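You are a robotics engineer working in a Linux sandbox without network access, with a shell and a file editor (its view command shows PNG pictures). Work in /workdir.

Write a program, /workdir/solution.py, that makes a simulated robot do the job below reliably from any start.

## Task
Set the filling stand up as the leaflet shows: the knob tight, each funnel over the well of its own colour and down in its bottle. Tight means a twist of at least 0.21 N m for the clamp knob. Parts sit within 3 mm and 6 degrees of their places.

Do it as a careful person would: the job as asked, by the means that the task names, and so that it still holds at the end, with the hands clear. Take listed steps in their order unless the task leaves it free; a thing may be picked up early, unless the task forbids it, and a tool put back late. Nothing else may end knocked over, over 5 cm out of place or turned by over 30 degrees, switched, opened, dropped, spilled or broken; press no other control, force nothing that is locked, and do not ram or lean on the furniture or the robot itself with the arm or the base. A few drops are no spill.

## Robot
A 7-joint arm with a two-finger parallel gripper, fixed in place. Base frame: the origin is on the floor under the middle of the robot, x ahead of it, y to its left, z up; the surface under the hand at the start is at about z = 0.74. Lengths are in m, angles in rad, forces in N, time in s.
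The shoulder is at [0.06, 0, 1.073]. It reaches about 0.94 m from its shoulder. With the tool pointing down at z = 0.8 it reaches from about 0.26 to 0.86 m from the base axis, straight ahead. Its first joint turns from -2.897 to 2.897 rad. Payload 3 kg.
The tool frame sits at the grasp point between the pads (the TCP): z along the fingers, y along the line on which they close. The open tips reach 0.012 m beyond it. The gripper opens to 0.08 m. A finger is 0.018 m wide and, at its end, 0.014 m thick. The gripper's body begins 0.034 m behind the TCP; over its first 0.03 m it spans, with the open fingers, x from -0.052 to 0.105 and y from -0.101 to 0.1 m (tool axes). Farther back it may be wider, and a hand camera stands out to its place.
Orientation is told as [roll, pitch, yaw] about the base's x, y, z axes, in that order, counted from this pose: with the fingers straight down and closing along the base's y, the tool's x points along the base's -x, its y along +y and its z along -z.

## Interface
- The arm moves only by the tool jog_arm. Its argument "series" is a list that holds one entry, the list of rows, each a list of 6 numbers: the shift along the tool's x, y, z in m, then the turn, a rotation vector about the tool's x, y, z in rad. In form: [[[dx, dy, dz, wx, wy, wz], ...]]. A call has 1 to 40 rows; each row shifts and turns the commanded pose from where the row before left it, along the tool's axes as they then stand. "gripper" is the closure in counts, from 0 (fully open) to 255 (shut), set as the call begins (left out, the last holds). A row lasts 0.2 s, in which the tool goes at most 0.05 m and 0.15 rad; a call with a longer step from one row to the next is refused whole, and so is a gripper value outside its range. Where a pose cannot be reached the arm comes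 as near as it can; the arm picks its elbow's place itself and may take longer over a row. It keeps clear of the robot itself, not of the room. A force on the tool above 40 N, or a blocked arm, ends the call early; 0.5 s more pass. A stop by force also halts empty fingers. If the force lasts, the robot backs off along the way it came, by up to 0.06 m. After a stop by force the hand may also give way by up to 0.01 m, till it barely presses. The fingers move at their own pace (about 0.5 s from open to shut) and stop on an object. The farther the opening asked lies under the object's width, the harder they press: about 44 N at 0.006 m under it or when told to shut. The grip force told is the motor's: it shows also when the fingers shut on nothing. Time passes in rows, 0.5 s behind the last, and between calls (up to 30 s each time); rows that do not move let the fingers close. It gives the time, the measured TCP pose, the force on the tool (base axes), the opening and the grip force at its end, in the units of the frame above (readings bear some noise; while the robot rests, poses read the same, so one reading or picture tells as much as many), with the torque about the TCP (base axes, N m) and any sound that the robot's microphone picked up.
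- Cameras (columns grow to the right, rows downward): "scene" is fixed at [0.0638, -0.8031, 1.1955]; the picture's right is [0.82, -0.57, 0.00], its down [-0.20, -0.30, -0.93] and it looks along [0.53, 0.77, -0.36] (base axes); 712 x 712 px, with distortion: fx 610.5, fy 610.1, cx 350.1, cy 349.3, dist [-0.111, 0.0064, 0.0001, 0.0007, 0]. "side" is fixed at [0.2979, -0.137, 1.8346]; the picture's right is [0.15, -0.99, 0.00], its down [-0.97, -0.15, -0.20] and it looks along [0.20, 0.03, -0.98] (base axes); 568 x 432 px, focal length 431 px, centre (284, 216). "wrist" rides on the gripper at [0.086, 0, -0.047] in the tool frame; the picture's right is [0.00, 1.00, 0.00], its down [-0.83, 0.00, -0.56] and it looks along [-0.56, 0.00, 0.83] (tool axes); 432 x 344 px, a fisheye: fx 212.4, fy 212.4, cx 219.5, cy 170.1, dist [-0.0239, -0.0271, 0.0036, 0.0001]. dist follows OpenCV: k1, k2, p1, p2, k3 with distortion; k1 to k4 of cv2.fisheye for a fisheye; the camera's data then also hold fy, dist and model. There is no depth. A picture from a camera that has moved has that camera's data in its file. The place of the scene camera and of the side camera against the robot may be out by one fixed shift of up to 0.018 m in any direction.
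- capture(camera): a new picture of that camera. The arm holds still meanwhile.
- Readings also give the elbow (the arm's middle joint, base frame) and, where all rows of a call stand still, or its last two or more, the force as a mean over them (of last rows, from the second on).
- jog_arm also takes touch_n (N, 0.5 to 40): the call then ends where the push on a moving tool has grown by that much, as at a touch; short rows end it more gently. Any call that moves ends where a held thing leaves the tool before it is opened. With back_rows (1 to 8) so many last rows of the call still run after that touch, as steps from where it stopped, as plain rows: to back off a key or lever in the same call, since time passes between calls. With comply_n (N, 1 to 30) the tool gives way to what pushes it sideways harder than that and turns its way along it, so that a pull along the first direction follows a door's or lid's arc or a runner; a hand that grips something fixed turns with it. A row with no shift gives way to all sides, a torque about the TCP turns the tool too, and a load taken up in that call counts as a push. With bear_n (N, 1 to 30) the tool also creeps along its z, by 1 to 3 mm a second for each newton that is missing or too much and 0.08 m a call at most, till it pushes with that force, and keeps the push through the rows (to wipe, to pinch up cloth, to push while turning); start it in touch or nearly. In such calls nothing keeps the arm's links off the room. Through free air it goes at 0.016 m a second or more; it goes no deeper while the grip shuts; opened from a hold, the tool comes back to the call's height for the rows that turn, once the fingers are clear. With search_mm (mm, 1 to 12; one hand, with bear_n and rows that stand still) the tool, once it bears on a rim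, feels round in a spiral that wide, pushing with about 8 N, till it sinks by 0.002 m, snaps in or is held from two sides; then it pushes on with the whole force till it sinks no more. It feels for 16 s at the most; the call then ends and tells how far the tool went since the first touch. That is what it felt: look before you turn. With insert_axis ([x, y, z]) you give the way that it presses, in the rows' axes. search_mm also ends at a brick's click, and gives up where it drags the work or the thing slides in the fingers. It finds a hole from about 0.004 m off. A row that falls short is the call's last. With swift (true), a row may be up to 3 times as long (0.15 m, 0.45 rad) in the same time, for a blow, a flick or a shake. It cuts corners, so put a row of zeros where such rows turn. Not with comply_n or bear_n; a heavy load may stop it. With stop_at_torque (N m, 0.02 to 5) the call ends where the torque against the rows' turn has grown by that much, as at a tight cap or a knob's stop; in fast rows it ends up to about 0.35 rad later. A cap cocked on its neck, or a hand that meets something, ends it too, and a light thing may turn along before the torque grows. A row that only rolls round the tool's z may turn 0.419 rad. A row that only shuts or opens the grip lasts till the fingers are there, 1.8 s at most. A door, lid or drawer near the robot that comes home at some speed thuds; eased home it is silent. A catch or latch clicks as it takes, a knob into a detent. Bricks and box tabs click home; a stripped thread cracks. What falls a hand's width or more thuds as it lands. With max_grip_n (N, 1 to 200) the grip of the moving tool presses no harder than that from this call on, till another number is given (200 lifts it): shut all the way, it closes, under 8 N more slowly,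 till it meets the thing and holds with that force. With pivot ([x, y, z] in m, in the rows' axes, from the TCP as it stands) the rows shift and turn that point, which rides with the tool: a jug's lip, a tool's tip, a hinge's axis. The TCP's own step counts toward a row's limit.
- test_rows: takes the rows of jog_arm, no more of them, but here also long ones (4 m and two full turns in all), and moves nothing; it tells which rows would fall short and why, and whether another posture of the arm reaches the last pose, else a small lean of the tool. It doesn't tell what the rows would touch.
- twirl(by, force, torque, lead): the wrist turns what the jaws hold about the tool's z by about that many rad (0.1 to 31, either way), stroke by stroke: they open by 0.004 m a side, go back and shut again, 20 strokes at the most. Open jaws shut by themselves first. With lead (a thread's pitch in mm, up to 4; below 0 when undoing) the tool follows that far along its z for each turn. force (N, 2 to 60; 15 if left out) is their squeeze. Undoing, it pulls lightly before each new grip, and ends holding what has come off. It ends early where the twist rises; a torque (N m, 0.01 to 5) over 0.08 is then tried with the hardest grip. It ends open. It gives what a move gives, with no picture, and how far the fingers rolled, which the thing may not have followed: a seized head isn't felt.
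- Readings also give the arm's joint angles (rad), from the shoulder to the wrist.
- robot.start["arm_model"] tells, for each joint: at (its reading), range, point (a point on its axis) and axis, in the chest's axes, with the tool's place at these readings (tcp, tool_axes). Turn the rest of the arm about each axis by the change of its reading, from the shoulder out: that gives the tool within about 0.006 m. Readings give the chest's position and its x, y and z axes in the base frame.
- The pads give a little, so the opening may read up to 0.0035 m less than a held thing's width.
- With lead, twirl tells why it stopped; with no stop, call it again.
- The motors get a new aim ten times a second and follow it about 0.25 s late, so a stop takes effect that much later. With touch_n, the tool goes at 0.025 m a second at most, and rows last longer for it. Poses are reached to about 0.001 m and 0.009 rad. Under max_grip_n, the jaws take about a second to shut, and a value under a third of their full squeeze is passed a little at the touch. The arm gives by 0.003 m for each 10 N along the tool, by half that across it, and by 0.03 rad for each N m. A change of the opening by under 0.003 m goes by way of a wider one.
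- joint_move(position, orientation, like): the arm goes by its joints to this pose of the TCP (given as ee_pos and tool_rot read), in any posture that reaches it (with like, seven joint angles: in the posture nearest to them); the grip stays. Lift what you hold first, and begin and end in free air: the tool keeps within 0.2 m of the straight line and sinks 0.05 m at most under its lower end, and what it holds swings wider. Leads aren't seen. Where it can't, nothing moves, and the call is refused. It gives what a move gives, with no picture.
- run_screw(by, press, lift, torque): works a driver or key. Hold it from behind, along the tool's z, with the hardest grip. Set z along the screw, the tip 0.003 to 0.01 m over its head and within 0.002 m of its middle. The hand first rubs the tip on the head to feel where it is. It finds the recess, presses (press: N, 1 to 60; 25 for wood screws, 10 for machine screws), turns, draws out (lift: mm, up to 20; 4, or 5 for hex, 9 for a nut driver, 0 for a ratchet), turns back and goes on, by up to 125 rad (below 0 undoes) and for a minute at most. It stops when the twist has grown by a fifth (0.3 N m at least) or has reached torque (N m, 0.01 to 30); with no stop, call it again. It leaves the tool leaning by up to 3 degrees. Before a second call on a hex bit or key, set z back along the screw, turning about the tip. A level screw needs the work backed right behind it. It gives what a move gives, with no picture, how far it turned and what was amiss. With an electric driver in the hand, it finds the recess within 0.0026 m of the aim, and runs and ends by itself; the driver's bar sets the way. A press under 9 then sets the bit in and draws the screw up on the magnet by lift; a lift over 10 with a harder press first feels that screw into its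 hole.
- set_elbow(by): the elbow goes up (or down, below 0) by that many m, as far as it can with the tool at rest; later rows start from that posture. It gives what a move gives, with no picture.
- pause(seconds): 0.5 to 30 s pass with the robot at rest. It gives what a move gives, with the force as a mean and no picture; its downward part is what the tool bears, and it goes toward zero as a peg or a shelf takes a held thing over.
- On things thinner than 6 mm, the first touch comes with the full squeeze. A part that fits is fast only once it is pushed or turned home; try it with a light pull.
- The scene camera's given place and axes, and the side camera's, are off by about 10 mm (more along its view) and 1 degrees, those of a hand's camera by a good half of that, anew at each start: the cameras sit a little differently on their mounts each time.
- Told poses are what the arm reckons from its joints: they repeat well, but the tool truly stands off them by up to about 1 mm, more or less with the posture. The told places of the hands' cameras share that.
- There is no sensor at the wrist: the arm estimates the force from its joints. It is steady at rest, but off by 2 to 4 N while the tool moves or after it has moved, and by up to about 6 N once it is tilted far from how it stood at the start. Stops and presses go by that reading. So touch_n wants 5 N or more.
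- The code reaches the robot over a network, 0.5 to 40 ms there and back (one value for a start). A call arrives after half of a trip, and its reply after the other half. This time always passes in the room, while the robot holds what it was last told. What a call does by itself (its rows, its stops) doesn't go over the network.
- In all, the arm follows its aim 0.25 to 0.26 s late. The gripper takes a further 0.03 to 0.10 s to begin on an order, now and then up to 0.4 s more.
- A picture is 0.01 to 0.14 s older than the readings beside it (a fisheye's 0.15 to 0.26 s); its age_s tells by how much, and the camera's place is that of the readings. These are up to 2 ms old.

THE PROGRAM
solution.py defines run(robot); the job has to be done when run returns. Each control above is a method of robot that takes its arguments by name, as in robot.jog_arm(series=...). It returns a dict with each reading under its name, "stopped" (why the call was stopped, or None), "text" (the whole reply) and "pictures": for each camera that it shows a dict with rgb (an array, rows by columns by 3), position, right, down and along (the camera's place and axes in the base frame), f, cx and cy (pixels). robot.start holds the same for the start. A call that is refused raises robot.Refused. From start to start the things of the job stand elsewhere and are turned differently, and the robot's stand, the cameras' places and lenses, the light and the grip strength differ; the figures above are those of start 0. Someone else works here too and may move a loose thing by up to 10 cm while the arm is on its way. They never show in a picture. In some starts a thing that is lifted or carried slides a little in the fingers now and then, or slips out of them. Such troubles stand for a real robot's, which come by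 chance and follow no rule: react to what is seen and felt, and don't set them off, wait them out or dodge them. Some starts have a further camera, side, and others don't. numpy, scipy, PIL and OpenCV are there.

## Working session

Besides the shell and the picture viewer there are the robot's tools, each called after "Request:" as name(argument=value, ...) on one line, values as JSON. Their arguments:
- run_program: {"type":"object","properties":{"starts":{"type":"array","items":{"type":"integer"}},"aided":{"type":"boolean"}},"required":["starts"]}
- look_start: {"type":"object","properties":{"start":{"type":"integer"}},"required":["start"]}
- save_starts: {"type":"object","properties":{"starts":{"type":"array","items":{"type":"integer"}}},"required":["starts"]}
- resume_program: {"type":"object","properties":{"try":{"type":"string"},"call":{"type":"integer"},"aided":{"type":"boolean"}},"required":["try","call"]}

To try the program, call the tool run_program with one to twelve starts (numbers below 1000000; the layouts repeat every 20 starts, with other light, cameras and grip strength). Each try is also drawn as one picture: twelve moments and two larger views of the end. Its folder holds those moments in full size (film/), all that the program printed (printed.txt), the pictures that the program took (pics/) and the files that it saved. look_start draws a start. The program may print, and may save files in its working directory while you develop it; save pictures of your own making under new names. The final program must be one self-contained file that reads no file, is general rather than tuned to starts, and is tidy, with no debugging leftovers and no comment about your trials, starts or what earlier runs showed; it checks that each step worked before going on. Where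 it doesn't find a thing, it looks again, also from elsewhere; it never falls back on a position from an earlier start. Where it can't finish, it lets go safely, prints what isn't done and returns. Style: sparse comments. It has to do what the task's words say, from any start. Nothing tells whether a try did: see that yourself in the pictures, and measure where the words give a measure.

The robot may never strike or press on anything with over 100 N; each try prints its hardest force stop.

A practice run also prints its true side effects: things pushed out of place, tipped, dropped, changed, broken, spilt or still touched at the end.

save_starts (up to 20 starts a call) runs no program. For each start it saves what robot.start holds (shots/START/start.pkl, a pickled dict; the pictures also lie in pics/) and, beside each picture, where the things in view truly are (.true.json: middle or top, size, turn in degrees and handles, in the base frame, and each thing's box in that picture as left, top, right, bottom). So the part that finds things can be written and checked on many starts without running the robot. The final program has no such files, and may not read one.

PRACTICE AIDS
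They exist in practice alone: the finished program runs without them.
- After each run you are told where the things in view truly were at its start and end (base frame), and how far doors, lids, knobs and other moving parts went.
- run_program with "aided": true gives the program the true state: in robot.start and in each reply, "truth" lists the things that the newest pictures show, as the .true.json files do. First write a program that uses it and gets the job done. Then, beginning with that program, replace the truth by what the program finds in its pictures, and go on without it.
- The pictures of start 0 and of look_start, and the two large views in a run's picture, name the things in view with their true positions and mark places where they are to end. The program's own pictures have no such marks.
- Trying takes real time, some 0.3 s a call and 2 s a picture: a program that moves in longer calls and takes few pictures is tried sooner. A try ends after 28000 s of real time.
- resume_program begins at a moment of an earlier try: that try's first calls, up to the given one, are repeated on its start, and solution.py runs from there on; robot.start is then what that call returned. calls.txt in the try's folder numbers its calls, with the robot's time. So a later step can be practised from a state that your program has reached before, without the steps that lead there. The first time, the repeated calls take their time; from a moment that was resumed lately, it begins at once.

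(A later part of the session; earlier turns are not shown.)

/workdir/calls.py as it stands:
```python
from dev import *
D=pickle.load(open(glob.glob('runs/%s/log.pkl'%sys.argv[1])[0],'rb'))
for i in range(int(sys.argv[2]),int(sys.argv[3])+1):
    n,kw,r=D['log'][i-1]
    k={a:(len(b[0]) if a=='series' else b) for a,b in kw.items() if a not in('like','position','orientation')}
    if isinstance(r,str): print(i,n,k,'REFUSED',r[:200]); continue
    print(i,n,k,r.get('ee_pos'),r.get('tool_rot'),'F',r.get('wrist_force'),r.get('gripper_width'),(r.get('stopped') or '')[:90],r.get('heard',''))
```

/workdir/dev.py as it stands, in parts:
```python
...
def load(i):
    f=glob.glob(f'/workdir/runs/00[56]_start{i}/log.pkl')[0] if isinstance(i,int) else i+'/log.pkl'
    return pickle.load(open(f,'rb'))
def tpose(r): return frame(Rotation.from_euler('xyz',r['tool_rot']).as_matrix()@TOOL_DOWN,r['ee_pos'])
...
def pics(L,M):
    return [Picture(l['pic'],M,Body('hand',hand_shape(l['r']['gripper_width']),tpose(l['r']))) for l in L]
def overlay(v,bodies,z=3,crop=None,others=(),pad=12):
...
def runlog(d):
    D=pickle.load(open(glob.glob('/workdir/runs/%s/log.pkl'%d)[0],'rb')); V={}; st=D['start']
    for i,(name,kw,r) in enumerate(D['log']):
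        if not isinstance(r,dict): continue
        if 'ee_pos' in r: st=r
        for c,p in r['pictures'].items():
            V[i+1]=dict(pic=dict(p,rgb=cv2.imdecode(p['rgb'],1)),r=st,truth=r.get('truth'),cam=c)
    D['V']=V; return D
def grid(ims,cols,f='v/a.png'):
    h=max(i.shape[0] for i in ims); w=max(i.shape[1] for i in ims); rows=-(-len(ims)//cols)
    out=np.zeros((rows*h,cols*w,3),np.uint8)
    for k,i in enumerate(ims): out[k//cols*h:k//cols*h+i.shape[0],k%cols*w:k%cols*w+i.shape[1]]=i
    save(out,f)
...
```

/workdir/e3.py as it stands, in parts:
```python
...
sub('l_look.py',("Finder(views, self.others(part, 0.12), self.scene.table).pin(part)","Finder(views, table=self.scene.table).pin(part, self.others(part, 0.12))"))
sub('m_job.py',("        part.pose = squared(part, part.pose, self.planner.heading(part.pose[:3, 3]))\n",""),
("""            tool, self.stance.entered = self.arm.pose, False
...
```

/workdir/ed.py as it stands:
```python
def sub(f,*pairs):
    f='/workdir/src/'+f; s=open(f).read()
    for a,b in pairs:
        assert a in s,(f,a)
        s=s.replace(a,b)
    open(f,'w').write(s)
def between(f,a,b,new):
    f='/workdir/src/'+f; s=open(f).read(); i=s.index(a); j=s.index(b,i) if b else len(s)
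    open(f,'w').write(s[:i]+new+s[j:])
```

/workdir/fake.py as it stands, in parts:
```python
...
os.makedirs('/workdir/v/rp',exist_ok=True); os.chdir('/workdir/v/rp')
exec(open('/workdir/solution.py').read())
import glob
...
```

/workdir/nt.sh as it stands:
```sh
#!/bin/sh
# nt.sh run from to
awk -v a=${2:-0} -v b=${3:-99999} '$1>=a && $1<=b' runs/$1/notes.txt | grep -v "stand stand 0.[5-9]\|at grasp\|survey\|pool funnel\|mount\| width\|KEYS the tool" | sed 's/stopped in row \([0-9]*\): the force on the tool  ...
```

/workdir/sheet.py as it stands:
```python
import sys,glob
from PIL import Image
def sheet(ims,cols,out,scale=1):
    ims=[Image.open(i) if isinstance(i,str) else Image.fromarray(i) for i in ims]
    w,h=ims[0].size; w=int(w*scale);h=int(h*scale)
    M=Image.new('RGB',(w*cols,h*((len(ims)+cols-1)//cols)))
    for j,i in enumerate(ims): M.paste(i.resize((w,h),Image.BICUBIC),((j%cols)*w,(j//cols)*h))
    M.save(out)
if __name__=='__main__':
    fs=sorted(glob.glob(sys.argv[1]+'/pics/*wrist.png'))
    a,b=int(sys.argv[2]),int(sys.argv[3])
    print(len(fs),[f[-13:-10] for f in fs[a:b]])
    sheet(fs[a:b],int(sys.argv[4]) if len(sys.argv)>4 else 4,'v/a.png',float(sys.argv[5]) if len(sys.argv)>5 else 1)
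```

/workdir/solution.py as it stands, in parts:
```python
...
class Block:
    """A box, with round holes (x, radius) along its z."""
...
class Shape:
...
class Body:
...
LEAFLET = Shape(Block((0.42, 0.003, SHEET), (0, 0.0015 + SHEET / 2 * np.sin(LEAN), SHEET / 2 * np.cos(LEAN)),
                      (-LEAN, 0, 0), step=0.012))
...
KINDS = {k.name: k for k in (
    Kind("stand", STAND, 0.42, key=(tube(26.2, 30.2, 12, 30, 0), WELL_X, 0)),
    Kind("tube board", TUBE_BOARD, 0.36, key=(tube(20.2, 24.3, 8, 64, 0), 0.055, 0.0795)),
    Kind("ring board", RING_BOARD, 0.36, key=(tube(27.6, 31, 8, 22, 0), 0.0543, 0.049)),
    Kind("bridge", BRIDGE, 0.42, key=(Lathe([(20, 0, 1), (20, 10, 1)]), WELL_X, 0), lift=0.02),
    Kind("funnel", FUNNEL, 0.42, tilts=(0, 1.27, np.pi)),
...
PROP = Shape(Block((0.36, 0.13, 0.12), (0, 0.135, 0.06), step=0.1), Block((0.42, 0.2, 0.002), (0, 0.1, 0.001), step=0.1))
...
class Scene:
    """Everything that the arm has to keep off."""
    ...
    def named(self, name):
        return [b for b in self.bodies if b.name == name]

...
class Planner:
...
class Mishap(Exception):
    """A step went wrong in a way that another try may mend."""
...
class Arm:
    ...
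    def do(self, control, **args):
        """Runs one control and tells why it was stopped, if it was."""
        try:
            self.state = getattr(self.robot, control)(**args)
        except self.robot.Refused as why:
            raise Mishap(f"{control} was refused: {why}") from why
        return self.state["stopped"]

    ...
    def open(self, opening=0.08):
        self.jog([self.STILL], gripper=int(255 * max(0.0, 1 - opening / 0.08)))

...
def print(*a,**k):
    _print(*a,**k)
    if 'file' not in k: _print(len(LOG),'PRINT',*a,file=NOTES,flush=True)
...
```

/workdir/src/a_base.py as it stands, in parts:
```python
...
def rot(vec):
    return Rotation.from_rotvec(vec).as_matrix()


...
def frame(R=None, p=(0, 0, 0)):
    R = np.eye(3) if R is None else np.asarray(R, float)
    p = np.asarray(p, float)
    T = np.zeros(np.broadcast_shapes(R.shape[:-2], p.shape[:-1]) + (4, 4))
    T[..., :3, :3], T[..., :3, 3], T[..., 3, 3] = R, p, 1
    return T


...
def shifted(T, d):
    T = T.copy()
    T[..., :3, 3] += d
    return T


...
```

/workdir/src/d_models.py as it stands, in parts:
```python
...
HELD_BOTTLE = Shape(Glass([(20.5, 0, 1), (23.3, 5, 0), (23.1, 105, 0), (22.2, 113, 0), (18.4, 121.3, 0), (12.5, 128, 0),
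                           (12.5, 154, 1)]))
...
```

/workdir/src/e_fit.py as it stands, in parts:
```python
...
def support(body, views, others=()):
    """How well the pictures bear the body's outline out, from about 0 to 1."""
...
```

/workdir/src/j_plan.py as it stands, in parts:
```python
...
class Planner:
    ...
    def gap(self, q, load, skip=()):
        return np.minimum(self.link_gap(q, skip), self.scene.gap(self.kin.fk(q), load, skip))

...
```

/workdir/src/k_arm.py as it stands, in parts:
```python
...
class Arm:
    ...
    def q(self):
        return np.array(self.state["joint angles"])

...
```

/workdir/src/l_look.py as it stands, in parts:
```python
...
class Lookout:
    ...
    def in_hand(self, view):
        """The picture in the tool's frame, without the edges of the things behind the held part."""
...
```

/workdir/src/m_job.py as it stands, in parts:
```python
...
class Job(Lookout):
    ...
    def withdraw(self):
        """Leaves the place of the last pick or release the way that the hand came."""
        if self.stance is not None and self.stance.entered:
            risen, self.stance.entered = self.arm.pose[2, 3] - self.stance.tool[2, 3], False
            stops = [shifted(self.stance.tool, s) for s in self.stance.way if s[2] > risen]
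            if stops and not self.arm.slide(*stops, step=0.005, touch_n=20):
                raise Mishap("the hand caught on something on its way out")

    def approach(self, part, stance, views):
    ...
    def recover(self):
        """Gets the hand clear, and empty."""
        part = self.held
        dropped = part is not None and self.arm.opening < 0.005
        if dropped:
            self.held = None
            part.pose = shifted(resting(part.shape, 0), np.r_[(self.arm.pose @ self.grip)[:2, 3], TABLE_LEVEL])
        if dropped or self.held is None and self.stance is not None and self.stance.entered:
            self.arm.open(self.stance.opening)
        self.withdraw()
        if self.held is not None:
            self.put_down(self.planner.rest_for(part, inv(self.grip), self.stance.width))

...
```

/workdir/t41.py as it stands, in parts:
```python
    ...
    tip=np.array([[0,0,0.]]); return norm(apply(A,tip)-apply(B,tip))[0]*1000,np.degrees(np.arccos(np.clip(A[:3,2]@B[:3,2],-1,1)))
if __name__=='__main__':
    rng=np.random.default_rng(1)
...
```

View /workdir/runs/023_start52/film.png

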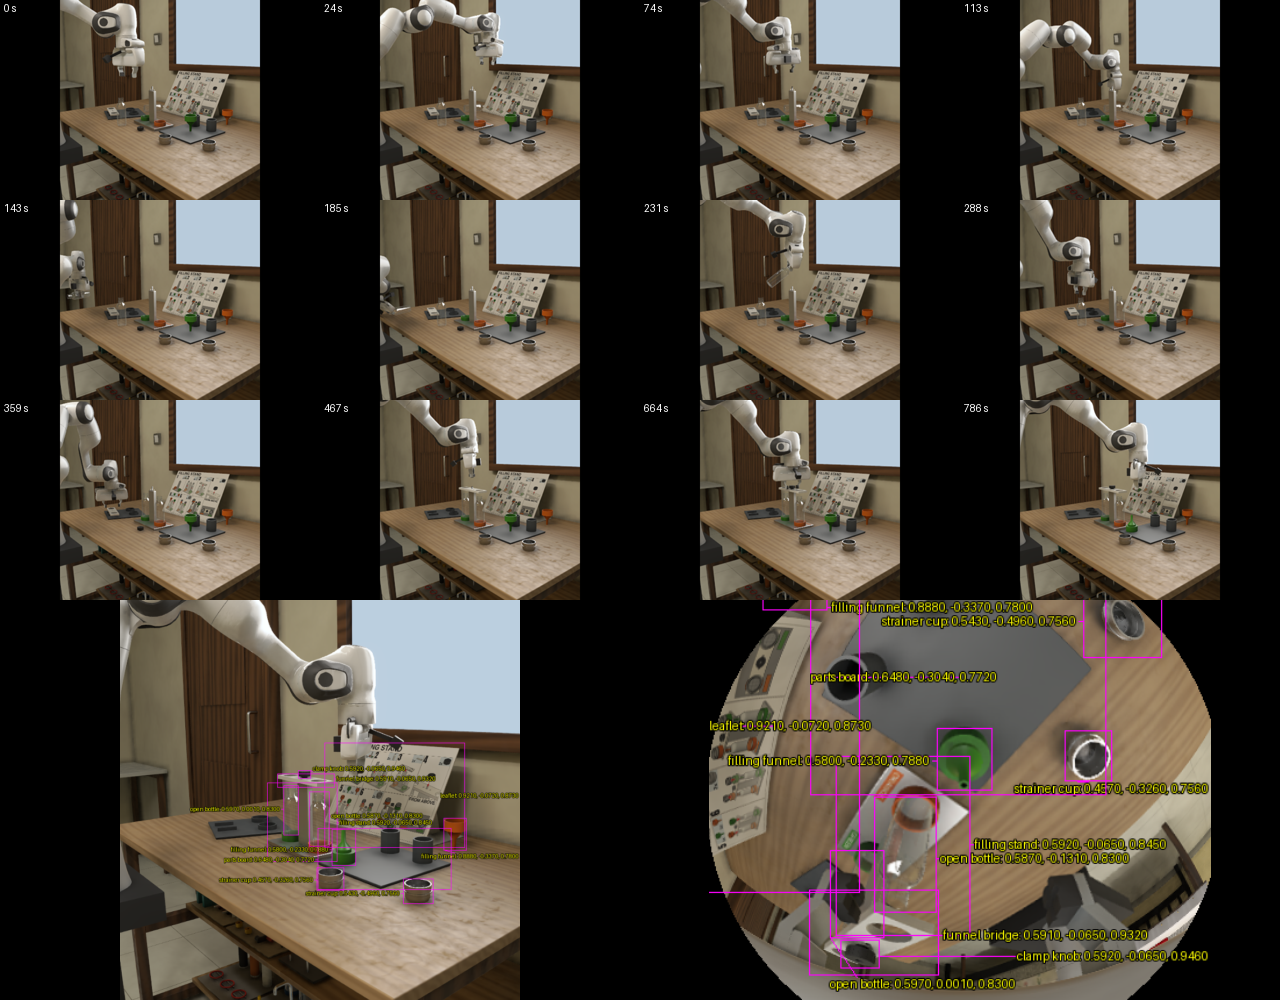

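```bash
cd /workdir && cat dev.py && python3 - <<'E'
from ed import *
sub('m_job.py',
('''        part = self.held
        dropped = part is not None and self.arm.opening < 0.005
''','''        part = self.held
        if part is not None:
            self.arm.do("pause", seconds=1)
        dropped = part is not None and self.arm.opening < 0.005
'''),
('''                raise Mishap("the hand caught on something on its way out")
''','''                raise Mishap(f"the way out was cut short ({self.arm.state['stopped']})")
'''))
E
cat > replay.py <<'E'
"""replay.py RUN N : replays the run's own solution.py on its log up to call N; saves runs/RUN/state_N.pkl"""
import sys,pickle,os,cv2,numpy as np,types
class Halt(BaseException): pass
class R:
    class Refused(Exception): pass
    def __init__(s,D,n): s.D=D; s.start=D['start']; s.i=0; s.n=n
    def __getattr__(s,name):
        def call(**kw):
            if s.i>=min(s.n,len(s.D['log'])): raise Halt
            nm,k,r=s.D['log'][s.i]; s.i+=1
            assert nm==name,(s.i,nm,name)
            if isinstance(r,str): raise s.Refused(r)
            r=dict(r); r['pictures']={c:dict(p,rgb=cv2.imdecode(p['rgb'],1)) for c,p in r['pictures'].items()}
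            return r
        return call
def dump(job,D):
    B=job.scene.bodies
    return dict(start=D['start'],mount=job.arm.mount,state=job.arm.state,table=(job.scene.table.pose,job.scene.table.shape.hi),
        bodies=[(b.name,b.pose,b.score,b.tint,b in job.fitted) for b in B],held=B.index(job.held) if job.held else None,grip=job.grip)
if __name__=='__main__':
    run,n=sys.argv[1],int(sys.argv[2]); d='/workdir/runs/'+run
    D=pickle.load(open(d+'/log.pkl','rb')); os.makedirs('/tmp/rp',exist_ok=True); os.chdir('/tmp/rp')
    M=types.ModuleType('M'); exec(open(d+'/solution.py').read(),M.__dict__)
    job=M.Job(R(D,n))
    try: job.run()
    except (Halt,M.Lost) as e: print('halt',repr(e))
    pickle.dump(dump(job,D),open(d+'/state_%d.pkl'%n,'wb'))
E
cat >> dev.py <<'E'
class _R0:
    def __init__(s,start): s.start=start
def restore(run,n):
    S=pickle.load(open('/workdir/runs/%s/state_%s.pkl'%(run,n),'rb'))
    job=Job(_R0(S['start'])); job.arm.mount=S['mount']; job.arm.state=S['state']
    T,hi=S['table']; table=Body('table',Shape(Block((2*hi[0],2*hi[1],0.04),(0,0,-0.02),step=0.008)),T)
    job.scene=Scene(table,job.arm.kin.shoulder); job.planner=Planner(job.arm.kin,job.scene)
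    for name,pose,score,tint_,fitted in S['bodies']:
        b=Body(name,KINDS[name].shape if name in KINDS else dict(leaflet=LEAFLET,prop=PROP)[name],pose,score,tint_)
        job.scene.bodies.append(b)
        if fitted: job.fitted.append(b)
    job.stand=job.scene.named('stand')[0]
    if S['held'] is not None: job.held=job.scene.bodies[S['held']]; job.grip=S['grip']
    return job
E
export OMP_NUM_THREADS=1 OPENBLAS_NUM_THREADS=1
(time python3 replay.py 023_start52 419) 2>&1 | tail -5 &
./nt.sh 023_start49 40 140; python3 calls.py 023_start49 70 100; wait
```

```text
import pickle,glob,time,sys,os,json
for f in sorted(glob.glob('/workdir/src/[a-w]_*.py')): exec(compile(open(f).read(),f,'exec'))
from sheet import sheet
np.set_printoptions(precision=4,suppress=True,linewidth=200)
def load(i):
    f=glob.glob(f'/workdir/runs/00[56]_start{i}/log.pkl')[0] if isinstance(i,int) else i+'/log.pkl'
    return pickle.load(open(f,'rb'))
def tpose(r): return frame(Rotation.from_euler('xyz',r['tool_rot']).as_matrix()@TOOL_DOWN,r['ee_pos'])
def truth(D,k=None):
    T={}
    for t in D['start']['truth']: T[(t['name'],tuple(t['centre']))]=t
    for l in D['log'][:k]:
        for t in l['truth'] or []: T.setdefault((t['name'],tuple(t['centre'])),t)
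    return list(T.values())
M0=frame(rot([-0.0028,0.0047,-0.0078]),[-0.0062,-0.00423,-0.01358])
def rect(v,o,ex,ey,xr,yr,res=0.00025,grid=0.01):
    xs=np.arange(xr[0],xr[1],res); ys=np.arange(yr[1],yr[0],-res)
    P=np.array(o)+xs[None,:,None]*np.array(ex)+ys[:,None,None]*np.array(ey)
    uv=v.project(P).astype(np.float32)
    im=cv2.remap(v.rgb,uv[...,0],uv[...,1],cv2.INTER_CUBIC)
    if grid:
        for gx in np.arange(np.ceil(xr[0]/grid-1e-6),xr[1]/grid):
            for gy in np.arange(np.ceil(yr[0]/grid-1e-6),yr[1]/grid):
                c=(int(round((gx*grid-xr[0])/res)),int(round((yr[1]-gy*grid)/res)))
                cv2.drawMarker(im,c,(255,0,255) if gx==0 or gy==0 else (0,255,255),cv2.MARKER_CROSS,5,1)
    return im
def save(im,f='v/a.png'): cv2.imwrite(f,im[...,::-1])
def pics(L,M):
    return [Picture(l['pic'],M,Body('hand',hand_shape(l['r']['gripper_width']),tpose(l['r']))) for l in L]
def overlay(v,bodies,z=3,crop=None,others=(),pad=12):
    im=cv2.resize(v.rgb,None,fx=z,fy=z,interpolation=cv2.INTER_CUBIC); U=[]
    for b in bodies:
        P,D=v.outline(b,[o for o in others if o is not b]); uv=(v.project(P)+0.5)*z-0.5; U.append(uv)
        for u in uv: cv2.circle(im,(int(round(u[0]*4)),int(round(u[1]*4))),4 if z>2 else 1,(255,0,255),-1,cv2.LINE_AA,2)
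    if crop:
        U=np.concatenate(U)
        if not len(U): return np.zeros((crop,crop,3),np.uint8)
        c=(U.min(0)+U.max(0))/2; s=(U.max(0)-U.min(0)).max()+pad*z
        A=np.array([[crop/s,0,crop/2-c[0]*crop/s],[0,crop/s,crop/2-c[1]*crop/s]])
        im=cv2.warpAffine(cv2.resize(v.rgb,None,fx=z,fy=z,interpolation=cv2.INTER_CUBIC),A,(crop,crop),flags=cv2.INTER_LINEAR)
        for u in U@A[:,:2].T+A[:,2]: cv2.circle(im,(int(round(u[0]*4)),int(round(u[1]*4))),4,(255,0,255),-1,cv2.LINE_AA,2)
    return im
def yawof(T): return np.degrees(np.arctan2(T[1,0],T[0,0]))
def geofit(build,p0,cases,iters=8,name=''):
    """cases: list of (pose, views, ways, others); fits geometry with poses"""
    keys=list(p0); p=np.array([p0[k] for k in keys],float); poses=[c[0] for c in cases]
    def raw(sh,eye):
        cs=[]
        for part,I in zip(sh.parts,sh.inverse):
            P,D=part.edges(apply(I,eye[None])[0]); cs.append((apply(part.pose,P),D@part.pose[:3,:3].T))
        return join(cs)
    for it in range(iters):
        sp=max(0.9,2.2-0.3*it)
        sh=build(**dict(zip(keys,p))); shs=[build(**dict(zip(keys,p+0.002*np.eye(len(p))[k]))) for k in range(len(p))]
        N=len(p)+sum(len(c[2]) for c in cases); H=np.eye(N)*0.5; g=np.zeros(N); o=len(p)
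        for ci,(T0,views,ways,others) in enumerate(cases):
            T=poses[ci]; b=Body('',sh,T)
            for v in views:
                eye=apply(inv(T),v.eye[None])[0]; P,D=raw(sh,eye); W=apply(T,P); D=D@T[:3,:3].T
                k=~sh.hides(eye,P)&v.sees(W,others)&(norm(np.cross(D,unit(W-v.eye)))>0.3)
                R=[raw(s,eye)[0] for s in shs]
                if k.sum()<5 or any(len(r)!=len(P) for r in R): continue
                W,D=W[k],D[k]; uv,n=v.across(W,D); off,st=v.nearest_edge(uv,n,sp,sh.clear)
                J=np.zeros((len(W),N))
                for j,r in enumerate(R): J[:,j]=((v.project(apply(T,r[k]))-uv)*n).sum(-1)/0.002
                flow=ways[:,None,:3]+np.cross(ways[:,None,3:],W-b.middle)
                J[:,o:o+len(ways)]=((v.project(W+0.01*flow)-uv)*n).sum(-1).T/0.01
                w=st/(1+(off/(0.7*sp))**2)**2; H+=J.T@(w[:,None]*J); g+=J.T@(w*off)
            o+=len(ways)
        x=np.linalg.solve(H,g)*1.3; p+=x[:len(p)]; o=len(p)
        for ci,c in enumerate(cases):
            poses[ci]=nudge(poses[ci],Body('',sh,poses[ci]).middle,x[o:o+len(c[2])]@c[2]); o+=len(c[2])
    sd=np.sqrt(np.diag(np.linalg.inv(H)))[:len(p)]*0.4
    print(name,' '.join('%s=%.2f(%.2f)'%t for t in zip(keys,p,sd)))
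    for T,c in list(zip(poses,cases))[:6]: print('   ',(T[:3,3]-c[0][:3,3])*1000,round(yawof(T)-yawof(c[0]),2))
    return build(**dict(zip(keys,p))),poses
def mountfit(cases,M,iters=6,intr=False):
    """cases: [body, views, ways]"""
    allv={id(v):v for c in cases for v in c[1]}.values()
    for it in range(iters):
        sp=max(0.9,3-0.5*it); nm=10 if intr else 6
        N=nm+sum(len(c[2]) for c in cases); H=np.eye(N)*0.5; g=np.zeros(N); o=nm; rs=[]
        for c in cases:
            b,views,ways=c
            for v in views:
                W,D=v.outline(b)
                if len(W)<5: continue
                uv,n=v.across(W,D); off,st=v.nearest_edge(uv,n,sp,b.shape.clear); J=np.zeros((len(W),N))
                for j in range(6):
                    d=np.eye(6)[j]*(0.001 if j<3 else 0.005)*0.01
                    v.remount(M@frame(rot(d[3:]),d[:3])); J[:,j]=((v.project(W)-uv)*n).sum(-1)/0.01
                v.remount(M)
                if intr:
                    e=uv-v.c; J[:,6]=(e*n).sum(-1)*0.005; J[:,7:9]=n; J[:,9]=(e*n).sum(-1)*(norm(e)/212)**2*0.005
                flow=ways[:,None,:3]+np.cross(ways[:,None,3:],W-b.middle)
                J[:,o:o+len(ways)]=((v.project(W+0.01*flow)-uv)*n).sum(-1).T/0.01
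                w=st/(1+(off/(0.7*sp))**2)**2; H+=J.T@(w[:,None]*J); g+=J.T@(w*off); rs.append(np.abs(off[st>0.7]))
            o+=len(ways)
        x=np.linalg.solve(H,g)*1.3; o=nm
        M=M@frame(rot(x[3:6]*0.005),x[:3]*0.001)
        for v in allv:
            v.remount(M)
            if intr: v.f=v.f*(1+0.005*x[6]); v.c=v.c+x[7:9]; v.k[0]+=0.005*x[9]
        for c in cases:
            c[0]=c[0].at(nudge(c[0].pose,c[0].middle,x[o:o+len(c[2])]@c[2])); o+=len(c[2])
    print('mount',M[:3,3]*1000,rotvec(M[:3,:3]),'res',np.median(np.concatenate(rs)),(v.f,v.c,v.k) if intr else '')
    return M
def runlog(d):
    D=pickle.load(open(glob.glob('/workdir/runs/%s/log.pkl'%d)[0],'rb')); V={}; st=D['start']
    for i,(name,kw,r) in enumerate(D['log']):
        if not isinstance(r,dict): continue
        if 'ee_pos' in r: st=r
        for c,p in r['pictures'].items():
            V[i+1]=dict(pic=dict(p,rgb=cv2.imdecode(p['rgb'],1)),r=st,truth=r.get('truth'),cam=c)
    D['V']=V; return D
def grid(ims,cols,f='v/a.png'):
    h=max(i.shape[0] for i in ims); w=max(i.shape[1] for i in ims); rows=-(-len(ims)//cols)
    out=np.zeros((rows*h,cols*w,3),np.uint8)
    for k,i in enumerate(ims): out[k//cols*h:k//cols*h+i.shape[0],k%cols*w:k%cols*w+i.shape[1]]=i
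    save(out,f)
def note(*a): pass
def tbody(t):
    """true body from a truth entry (upright or nearly so)"""
    n=t['name'].split()[-1]; sh=KINDS[n].shape
    R=rot_z(np.radians(t['yaw']))
    mid=0.1055*UP if n=='stand' else sh.middle
    return Body(n,sh,frame(R,np.array(t['centre'])-R@mid))
def runmount(d,D):
    f=glob.glob('/workdir/runs/%s'%d)[0]+'/mount.npy'
    if 'mount' in D: return D['mount']
    if os.path.exists(f): return np.load(f)
    ks=[k for k in sorted(D['V']) if D['V'][k]['cam']=='wrist'][:17]
    vs=pics([D['V'][k] for k in ks],np.eye(4)); M,_=calibrate(vs[:14])
    for v in vs: v.remount(M)
    st=tbody([t for t in D['V'][ks[-1]]['truth'] if 'stand' in t['name']][0])
    M=trim(M,[(on_table(st),vs)]); np.save(f,M); return M
def heldcases(runs,name):
    out=[]
    for d in runs:
        D=runlog(d); V=D['V']
        for k in sorted(V):
            r=V[k]['r']; T=tpose(r)
            if r['finger_force']>5:
                ts=[t for t in V[k]['truth'] if name in t['name'] and norm(T[:3,3]-t['centre'])<(0.09 if name=='bottle' else 0.035)]
                if ts: out.append((d,k,ts[0],V[k],D['mount']))
    return out
68 confirm bottle 0.34 at[0.685 0.362 0.775] t82.6; (0.9mm 0.5deg)
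68 plan 2.258 0.063 16.71 [0.0 0.0 138.0]
72 approach bottle 0.31 at[0.685 0.362 0.775] t82.5; 0.2761 0.7347 (0.3mm 0.3deg)
75 approach bottle 0.30 at[0.685 0.362 0.775] t82.4; 0.3029 0.7059 (0.5mm 0.2deg)
83 held bottle 0.03338 0.06464 0.03126 [-1.29 -0.35 2.0] (3.8mm 1.1deg)
88 PRINT Trying again: a move was stopped: the force on the tool passed its limit at 42 N (the readings are from after the stop); the commanded pose i
95 held bottle 0.05466 0.09599 0.04133 [1.97 0.87 4.32] (4.2mm 0.5deg)
97 put down bottle 0.34 at[0.359 0.469 0.774] t90.2; touch 12
110 recheck bottle 0.2679
110 confirm bottle 0.49 at[0.362 0.473 0.765] t89.5; (11.2mm 0.9deg)
110 plan 0.9666 0.063 44.46 [0.0 -0.0 145.0]
115 approach bottle 0.50 at[0.361 0.473 0.765] t89.4; 0.5199 0.9586 (0.1mm 0.1deg)
118 approach bottle 0.52 at[0.361 0.473 0.765] t89.3; 0.5308 0.979 (0.3mm 0.1deg)
126 held bottle 0.4448 0.4775 0.0327 [1.84 0.19 0.22] (1.5mm 0.5deg)
133 held bottle 0.2873 0.3114 0.02411 [2.83 0.16 0.78] (2.7mm 0.4deg)
133 stand stand 0.45 at[0.657 0.228 0.846] t0.0; (0.8mm 0.4deg)
136 held bottle 0.283 0.2786 -0.004376 [1.92 0.28 0.95] (2.5mm 1.6deg)
136 stand stand 0.47 at[0.656 0.229 0.846] t0.0; (0.6mm 0.1deg)
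137 over bottle 0.49 at[0.668 0.162 0.857] t0.3; [0.14 -0.06 27.64]
138 down 0.001338 [2.3 1.9 1.7] touch 17
70 jog_arm {'series': 1, 'gripper': 102} [0.693, 0.3061, 0.8811] [-0.264, -0.131, -1.604] F [-0.2, 1.7, -1.0] 0.048  
71 pause {'seconds': 0.5} [0.693, 0.3061, 0.8812] [-0.264, -0.131, -1.604] F [-0.3, 1.6, -0.9] 0.048  
72 capture {'camera': 'wrist'} None None F None None  
73 jog_arm {'series': 12, 'touch_n': 9} [0.6865, 0.3019, 0.8224] [-0.266, -0.131, -1.604] F [0.1, 1.1, 1.9] 0.048  
74 pause {'seconds': 0.5} [0.6867, 0.3018, 0.8229] [-0.264, -0.131, -1.604] F [0.5, 1.2, 1.8] 0.048  
75 capture {'camera': 'wrist'} None None F None None  
76 jog_arm {'series': 9, 'touch_n': 9} [0.6831, 0.3022, 0.783] [-0.264, -0.131, -1.595] F [-0.1, -0.4, 1.2] 0.048  
77 jog_arm {'series': 1, 'gripper': 255, 'max_grip_n': 6} [0.6831, 0.3022, 0.7831] [-0.264, -0.131, -1.595] F [0.5, 0.0, 1.0] 0.0256  
78 jog_arm {'series': 1, 'gripper': 255, 'max_grip_n': 6} [0.6831, 0.3022, 0.7831] [-0.264, -0.131, -1.595] F [0.5, 0.0, 1.1] 0.0256  
79 jog_arm {'series': 1, 'gripper': 255, 'max_grip_n': 18} [0.6831, 0.3022, 0.7831] [-0.264, -0.131, -1.595] F [0.6, -0.1, 1.0] 0.0243  
80 jog_arm {'series': 6, 'touch_n': 12} [0.6834, 0.3009, 0.8037] [-0.264, -0.131, -1.595] F [-0.5, 4.0, -1.0] 0.0243  
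81 jog_arm {'series': 16, 'touch_n': 20} [0.693, 0.3058, 0.8816] [-0.257, -0.138, -1.595] F [0.2, 0.9, 0.1] 0.0246  
82 pause {'seconds': 0.5} [0.693, 0.306, 0.8819] [-0.257, -0.138, -1.595] F [0.2, 1.0, 0.4] 0.0246  
83 capture {'camera': 'wrist'} None None F None None  
84 joint_move {} [0.6379, 0.2812, 1.0326] [-0.26, -0.138, -1.595] F [1.3, 0.0, -0.2] 0.0246  
85 joint_move {} [0.622, 0.254, 1.0256] [0.521, 0.726, -0.373] F [3.4, 1.5, -2.5] 0.0246  
86 joint_move {} [0.621, 0.2188, 1.1037] [1.368, -0.349, 0.05] F [2.0, 3.9, 0.0] 0.0246  
87 joint_move {} [0.6103, 0.1462, 1.1021] [1.431, -1.569, -0.384] F [0.9, 3.4, 0.0] 0.0246  
88 joint_move {} [0.6364, 0.1399, 1.0619] [2.443, -1.546, -1.383] F [-5.5, -2.4, 10.5] 0.0262 the force on the tool passed its limit at 42 N (the readings are from after the stop); the 
89 joint_move {} [0.6372, 0.1409, 1.1318] [2.349, -1.548, -1.285] F [0.5, 3.3, -0.1] 0.0243  
90 joint_move {} [0.4992, 0.3195, 1.0646] [0.209, -1.08, 1.532] F [3.8, 2.5, -0.7] 0.0243  
91 joint_move {} [0.3721, 0.3943, 1.019] [0.196, -0.539, 2.08] F [3.0, 2.3, 0.4] 0.0243  
92 joint_move {} [0.2843, 0.4508, 1.0158] [0.082, -0.004, 2.576] F [1.1, 1.2, 0.5] 0.0243  
93 joint_move {} [0.3111, 0.505, 0.8658] [0.082, 0.002, 2.573] F [-0.2, 0.8, 1.6] 0.0243  
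94 pause {'seconds': 0.5} [0.3112, 0.5048, 0.866] [0.084, 0.002, 2.573] F [-0.5, 1.0, 1.5] 0.0243  
95 capture {'camera': 'wrist'} None None F None None  
96 jog_arm {'series': 4, 'touch_n': 9} [0.3089, 0.5013, 0.7868] [0.084, 0.005, 2.571] F [-2.1, 1.2, 2.7] 0.024  
97 jog_arm {'series': 27, 'touch_n': 6} [0.3084, 0.5015, 0.7736] [0.084, 0.005, 2.571] F [-1.2, -0.5, 1.5] 0.0237 stopped in row 12: the force on the tool changed by as much as was asked; the commanded po 
98 jog_arm {'series': 1, 'gripper': 102} [0.3085, 0.5012, 0.7735] [0.08, -0.003, 2.571] F [-0.6, 0.2, 0.6] 0.0477  
99 jog_arm {'series': 21, 'touch_n': 20} [0.3104, 0.5041, 0.8734] [0.082, 0.005, 2.58] F [-0.9, 3.6, -0.8] 0.0477  
100 joint_move {} [0.3884, 0.4527, 0.9005] [0.004, -0.002, 2.574] F [0.0, 2.7, -1.3] 0.0477  
halt Lost("the funnel can't be grasped")

real	0m58.192s
user	0m58.351s
sys	0m0.228s
```

```bash
cd /workdir && export OMP_NUM_THREADS=1 OPENBLAS_NUM_THREADS=1; python3 replay.py 023_start49 83; cat t42.py; cat > t45.py <<'E'
from dev import *
job=restore('023_start49',83); D=runlog('023_start49')
for i in range(82,95):
    n,kw,r=D['log'][i]
    if 'ee_pos' not in r: continue
    T=tpose(r); q=np.array(r['joint angles'])
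    print(i+1,n,'z',T[:3,2],'foot',(T@job.grip)[:3,3],'q',q,'like',np.array(kw.get('like',[])),'gap',job.planner.gap(q[None],job.load(),[job.held]), r['t'])
print(job.grip)
E
python3 t45.py; python3 t42.py 023_start49 70 110; ls runs/023_start49/film
```

```text
halt Halt()
from dev import *
d=sys.argv[1]; D=runlog(d); V=D['V']; ks=[k for k in sorted(V) if int(sys.argv[2])<=k<=int(sys.argv[3])]
ims=[]
for k in ks:
    im=V[k]['pic']['rgb'].copy(); cv2.putText(im,str(k),(5,20),0,0.7,(255,255,0),2); ims.append(im)
    if len(sys.argv)>4: print(k,V[k]['r']['ee_pos'],V[k]['r']['gripper_width'],[(t['centre'],t['tilt']) for t in V[k]['truth'] or [] if sys.argv[4] in t['name']])
grid(ims,4)
84 joint_move z [-0.2602 -0.1267 -0.9572] foot [0.6412 0.4168 1.0137] q [ 0.981  0.637 -0.733  1.377  0.363  1.574  1.852] like [ 0.9781  0.6346 -0.7271  1.38    0.3585  1.5682  1.8515] gap [0.076] 130.5
85 joint_move z [-0.3548  0.6733 -0.6486] foot [0.5266 0.2913 1.1165] q [ 0.414  0.408 -0.257  1.728  0.913  1.466  0.415] like [ 0.3888  0.4097 -0.2291  1.7227  0.9005  1.465   0.4211] gap [0.0656] 133.3
86 joint_move z [ 0.0198  0.9817 -0.1893] foot [0.4924 0.2124 1.0569] q [-0.187  0.182  0.257  2.068  1.438  1.358 -1.007] like [-0.2033  0.1824  0.2747  2.0684  1.4381  1.356  -1.0098] gap [0.08] 136.0
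87 joint_move z [ 0.5002  0.8659 -0.0003] foot [0.6101 0.1463 0.9651] q [-0.539 -0.033  0.524  2.41   1.965  1.239 -2.44 ] like [-0.7955 -0.045   0.7786  2.4141  1.9756  1.2471 -2.4406] gap [0.0633] 138.8
88 joint_move z [0.4889 0.8721 0.019 ] foot [0.6358 0.1432 0.925 ] q [-0.532  0.155  0.508  2.318  1.923  1.234 -2.522] like [-0.6038  0.5409  0.6475  2.1649  1.8905  1.0718 -2.7751] gap [0.0392] 140.1
89 joint_move z [0.4854 0.8741 0.016 ] foot [0.6363 0.1439 0.9948] q [-0.529  0.002  0.503  2.306  1.918  1.232 -2.356] like [-0.5449  0.001   0.518   2.3085  1.9224  1.2336 -2.3594] gap [0.0757] 142.6
90 joint_move z [-0.1739  0.8702 -0.4611] foot [0.4967 0.255  0.9438] q [-0.312 -0.01   0.665  2.281  1.283  1.162 -2.065] like [ 0.0148 -0.0068  0.3367  2.2805  1.2817  1.1613 -2.0612] gap [0.068] 144.3
91 joint_move z [-0.4155  0.3446 -0.8418] foot [0.4294 0.2917 0.9487] q [ 0.438 -0.014  0.29   2.253  0.648  1.094 -1.77 ] like [ 0.5586 -0.0156  0.1705  2.255   0.6455  1.0907 -1.7664] gap [0.0762] 146.4
92 joint_move z [-0.0473 -0.067  -0.9966] foot [0.4    0.3774 1.0152] q [ 0.613 -0.028  0.49   2.231  0.028  1.018 -1.489] like [ 1.1024 -0.0244  0.0042  2.2296  0.0092  1.02   -1.4716] gap [0.08] 148.0
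93 joint_move z [-0.0424 -0.0701 -0.9966] foot [0.4265 0.4312 0.8661] q [ 1.136  0.384 -0.028  2.107  0.026  0.733 -1.482] like [ 1.1032  0.383   0.0042  2.1076  0.0093  0.7346 -1.4729] gap [0.08] 149.6
94 pause z [-0.0435 -0.0718 -0.9965] foot [0.4266 0.431  0.8663] q [ 1.134  0.384 -0.028  2.107  0.026  0.735 -1.484] like [] gap [0.08] 150.6
[[-0.0011  0.0003 -1.      0.137 ]
 [ 0.262   0.9651 -0.      0.    ]
 [ 0.9651 -0.262  -0.0011  0.    ]
 [ 0.      0.      0.      1.    ]]
00_0s.png
01_35s.png
02_81s.png
03_115s.png
04_163s.png
05_207s.png
06_288s.png
07_359s.png
08_542s.png
09_791s.png
10_879s.png
11_980s.png
```

View /workdir/v/a.png

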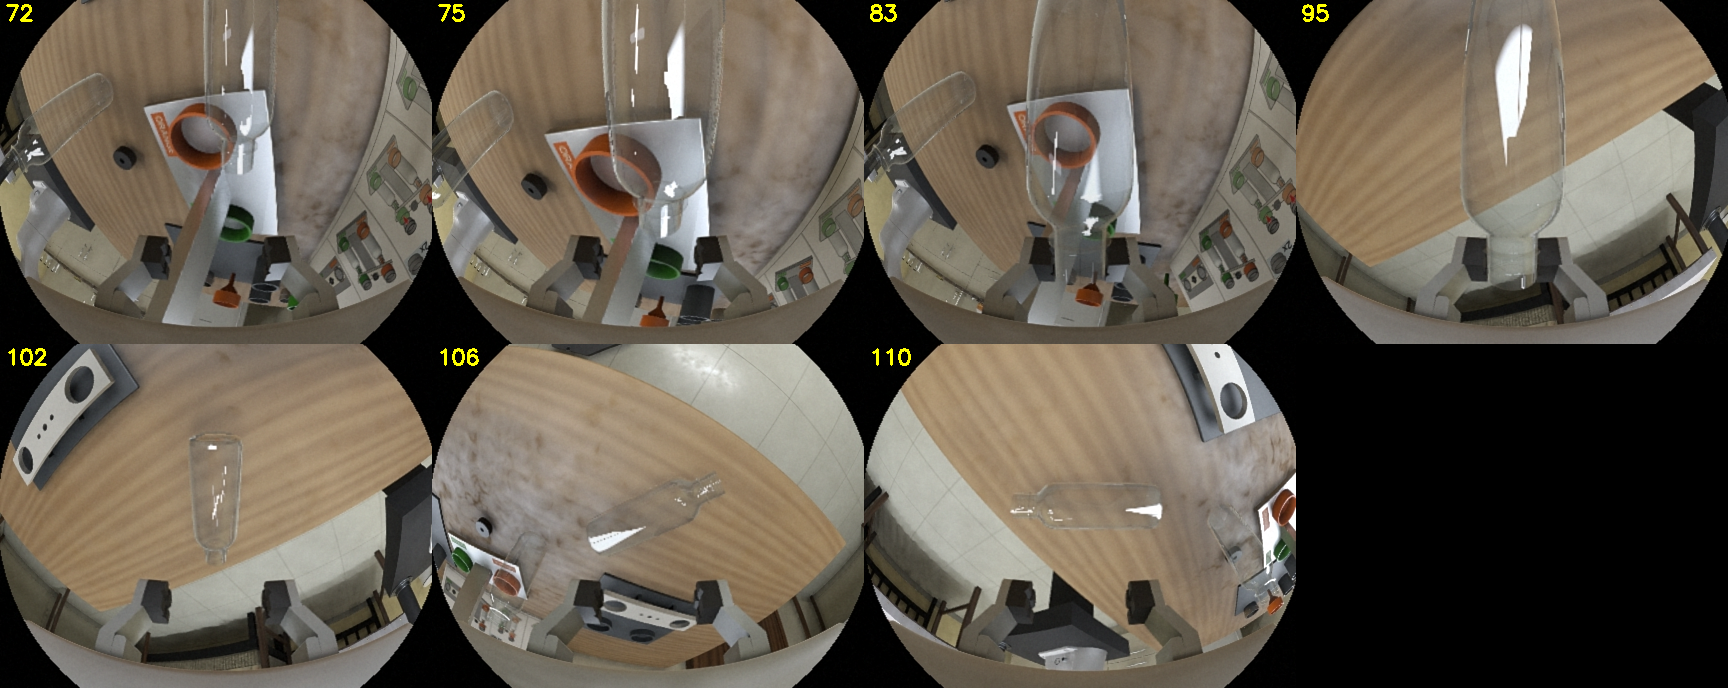

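```bash
cd /workdir && export OMP_NUM_THREADS=1 OPENBLAS_NUM_THREADS=1; cat > t46.py <<'E'
from dev import *
job=restore('023_start49',83); D=runlog('023_start49')
ims=[]
for k in (83,95):
    v=pics([D['V'][k]],job.arm.mount)[0]; job.arm.state=D['V'][k]['r']; job.held.pose=job.arm.pose@job.grip
    c=job.in_hand(v); res=[]
    for a in np.arange(-40,41,1.):
        best=max((support(Body('bottle',HELD_BOTTLE,shifted(frame(rot([0,np.radians(a),0]))@job.grip,[dx,dy,dz])),[c]),dx,dy,dz) for dx in (-0.004,0,0.004) for dy in (-0.001,0,0.001) for dz in (-0.003,0,0.003))
        res.append((best[0],a)+best[1:])
    print(k,np.array(sorted(res)[::-1][:5]))
    s,a,dx,dy,dz=max(res)
    ims+=[overlay(c,[Body('bottle',HELD_BOTTLE,job.grip)],2),overlay(c,[Body('bottle',HELD_BOTTLE,shifted(frame(rot([0,np.radians(a),0]))@job.grip,[dx,dy,dz]))],2)]
grid(ims,2)
E
python3 t46.py
```

```text
83 [[  0.228  -32.      -0.004    0.001    0.003 ]
 [  0.1968 -38.       0.004    0.       0.    ]
 [  0.1936 -31.       0.       0.       0.003 ]
 [  0.1916 -30.      -0.004    0.       0.003 ]
 [  0.186  -34.       0.       0.001    0.    ]]
95 [[  0.3496 -33.       0.       0.001    0.003 ]
 [  0.3328 -32.      -0.004    0.001    0.003 ]
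 [  0.3033 -37.       0.004    0.001    0.003 ]
 [  0.2982 -38.       0.004    0.001    0.003 ]
 [  0.285  -36.       0.       0.001    0.003 ]]
```

View /workdir/v/a.png

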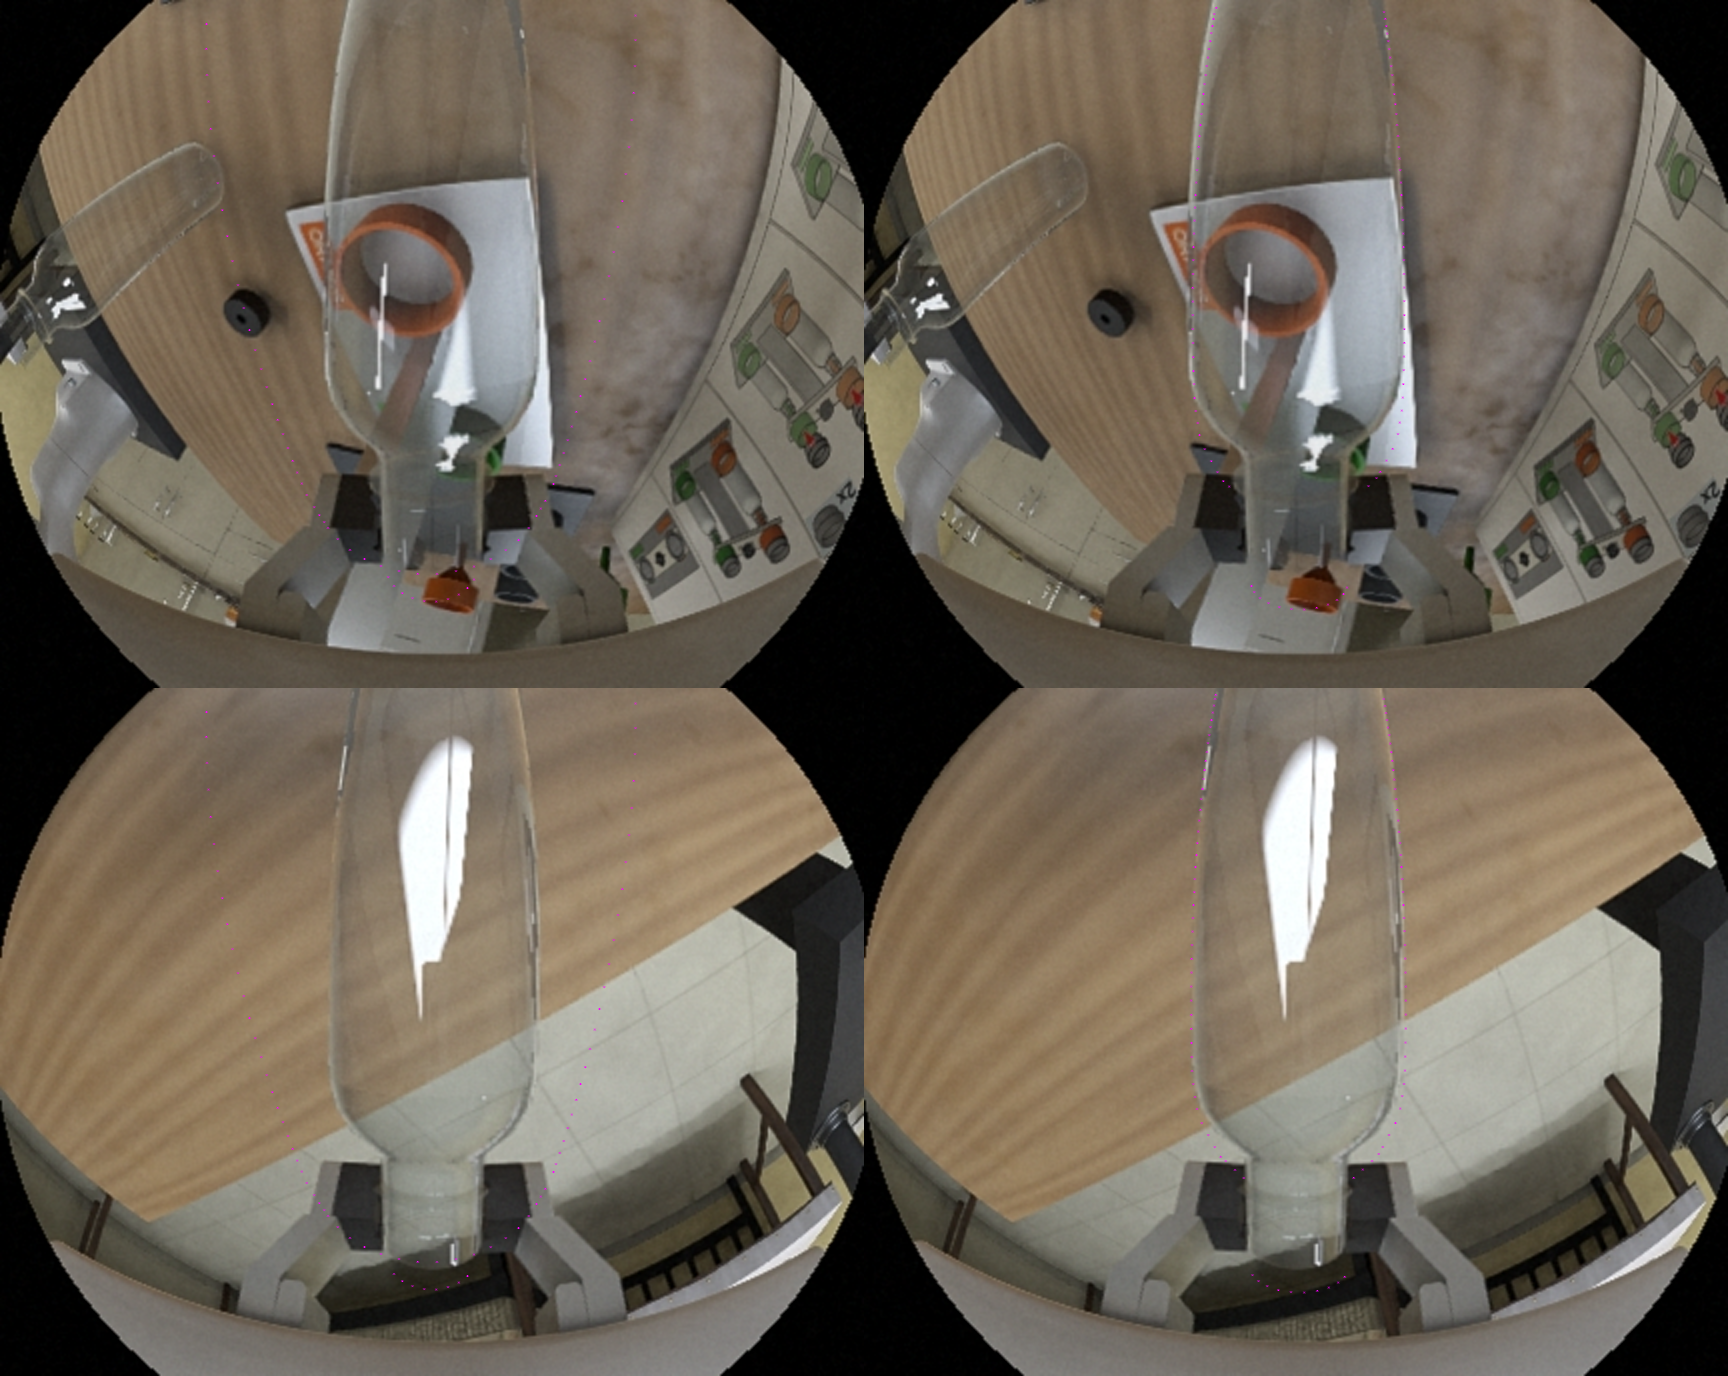

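```bash
cd /workdir && export OMP_NUM_THREADS=1 OPENBLAS_NUM_THREADS=1; cat t43.py; ls runs | tr '\n' ' '; for r in runs/01[6-9]* runs/02*; do grep -H "held bottle" $r/notes.txt 2>/dev/null | awk '{s=$NF; sub("deg\\)","",s); if (s+0>6) print}' ; done | cut -c1-170
```

```text
from dev import *
for f in sorted(glob.glob('runs/01[4-9]*/log.pkl')+glob.glob('runs/02*/log.pkl')):
    if len(sys.argv)>1 and sys.argv[1] not in f: continue
    D=pickle.load(open(f,'rb')); L=D['log']; T=None; s=''; n0=0
    for i,(n,kw,r) in enumerate(L):
        if not isinstance(r,dict): continue
        if r.get('truth') and r['pictures']: T=r['truth']
        if r.get('heard') and r['heard'] not in('click',): s+=' HEARD %s@%d'%(r['heard'],i+1)
        if kw.get('gripper')==255 and T:
            P=tpose(r); t=min(T,key=lambda t:norm(np.array(t['centre'])-P[:3,3])*(0.3 if 'bottle' in t['name'] else 1))
            if 'bottle' in t['name'] and n0<3:
                n0+=1; d=(inv(P)@np.r_[t['centre'],1])[:3]*1000
                s+=' | %.1f %.0fN'%(r['gripper_width']*1000,r['finger_force'])+(' x%.1f y%.1f'%tuple(d[:2]) if t['tilt']==0 else ' lying')
    print(f[5:-8],s)
002_start17 003_start0 004_start17 005_start0 005_start1 005_start2 005_start3 005_start4 005_start5 005_start6 005_start7 005_start8 005_start9 006_start10 006_start11 006_start12 006_start13 006_start14 006_start15 006_start16 006_start17 006_start18 006_start19 007_start0 008_start6 009_start6 010_start6 011_start6 012_start6 013_start5 013_start6 014_start5 014_start6 015_start0 015_start5 015_start6 015_start9 016_start0 016_start5 016_start6 016_start9 017_start9 018_start20 018_start21 018_start27 018_start29 019_start22 019_start23 019_start24 019_start28 019_start31 019_start32 020_start24 021_start24 022_start30 022_start33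 022_start34 022_start35 022_start36 022_start37 022_start44 022_start48 023_start38 023_start39 023_start40 023_start41 023_start42 023_start43 023_start45 023_start46 023_start47 023_start49 023_start51 023_start52 runs/022_start48/notes.txt:155 held bottle 0.02542 0.4738 0.4484 [-17.05, -0.13, 15.5] (45.8mm 17.1deg)
runs/022_start48/notes.txt:159 held bottle 0.006449 0.4567 0.4319 [-18.29, -0.33, 16.38] (45.7mm 15.8deg)
```

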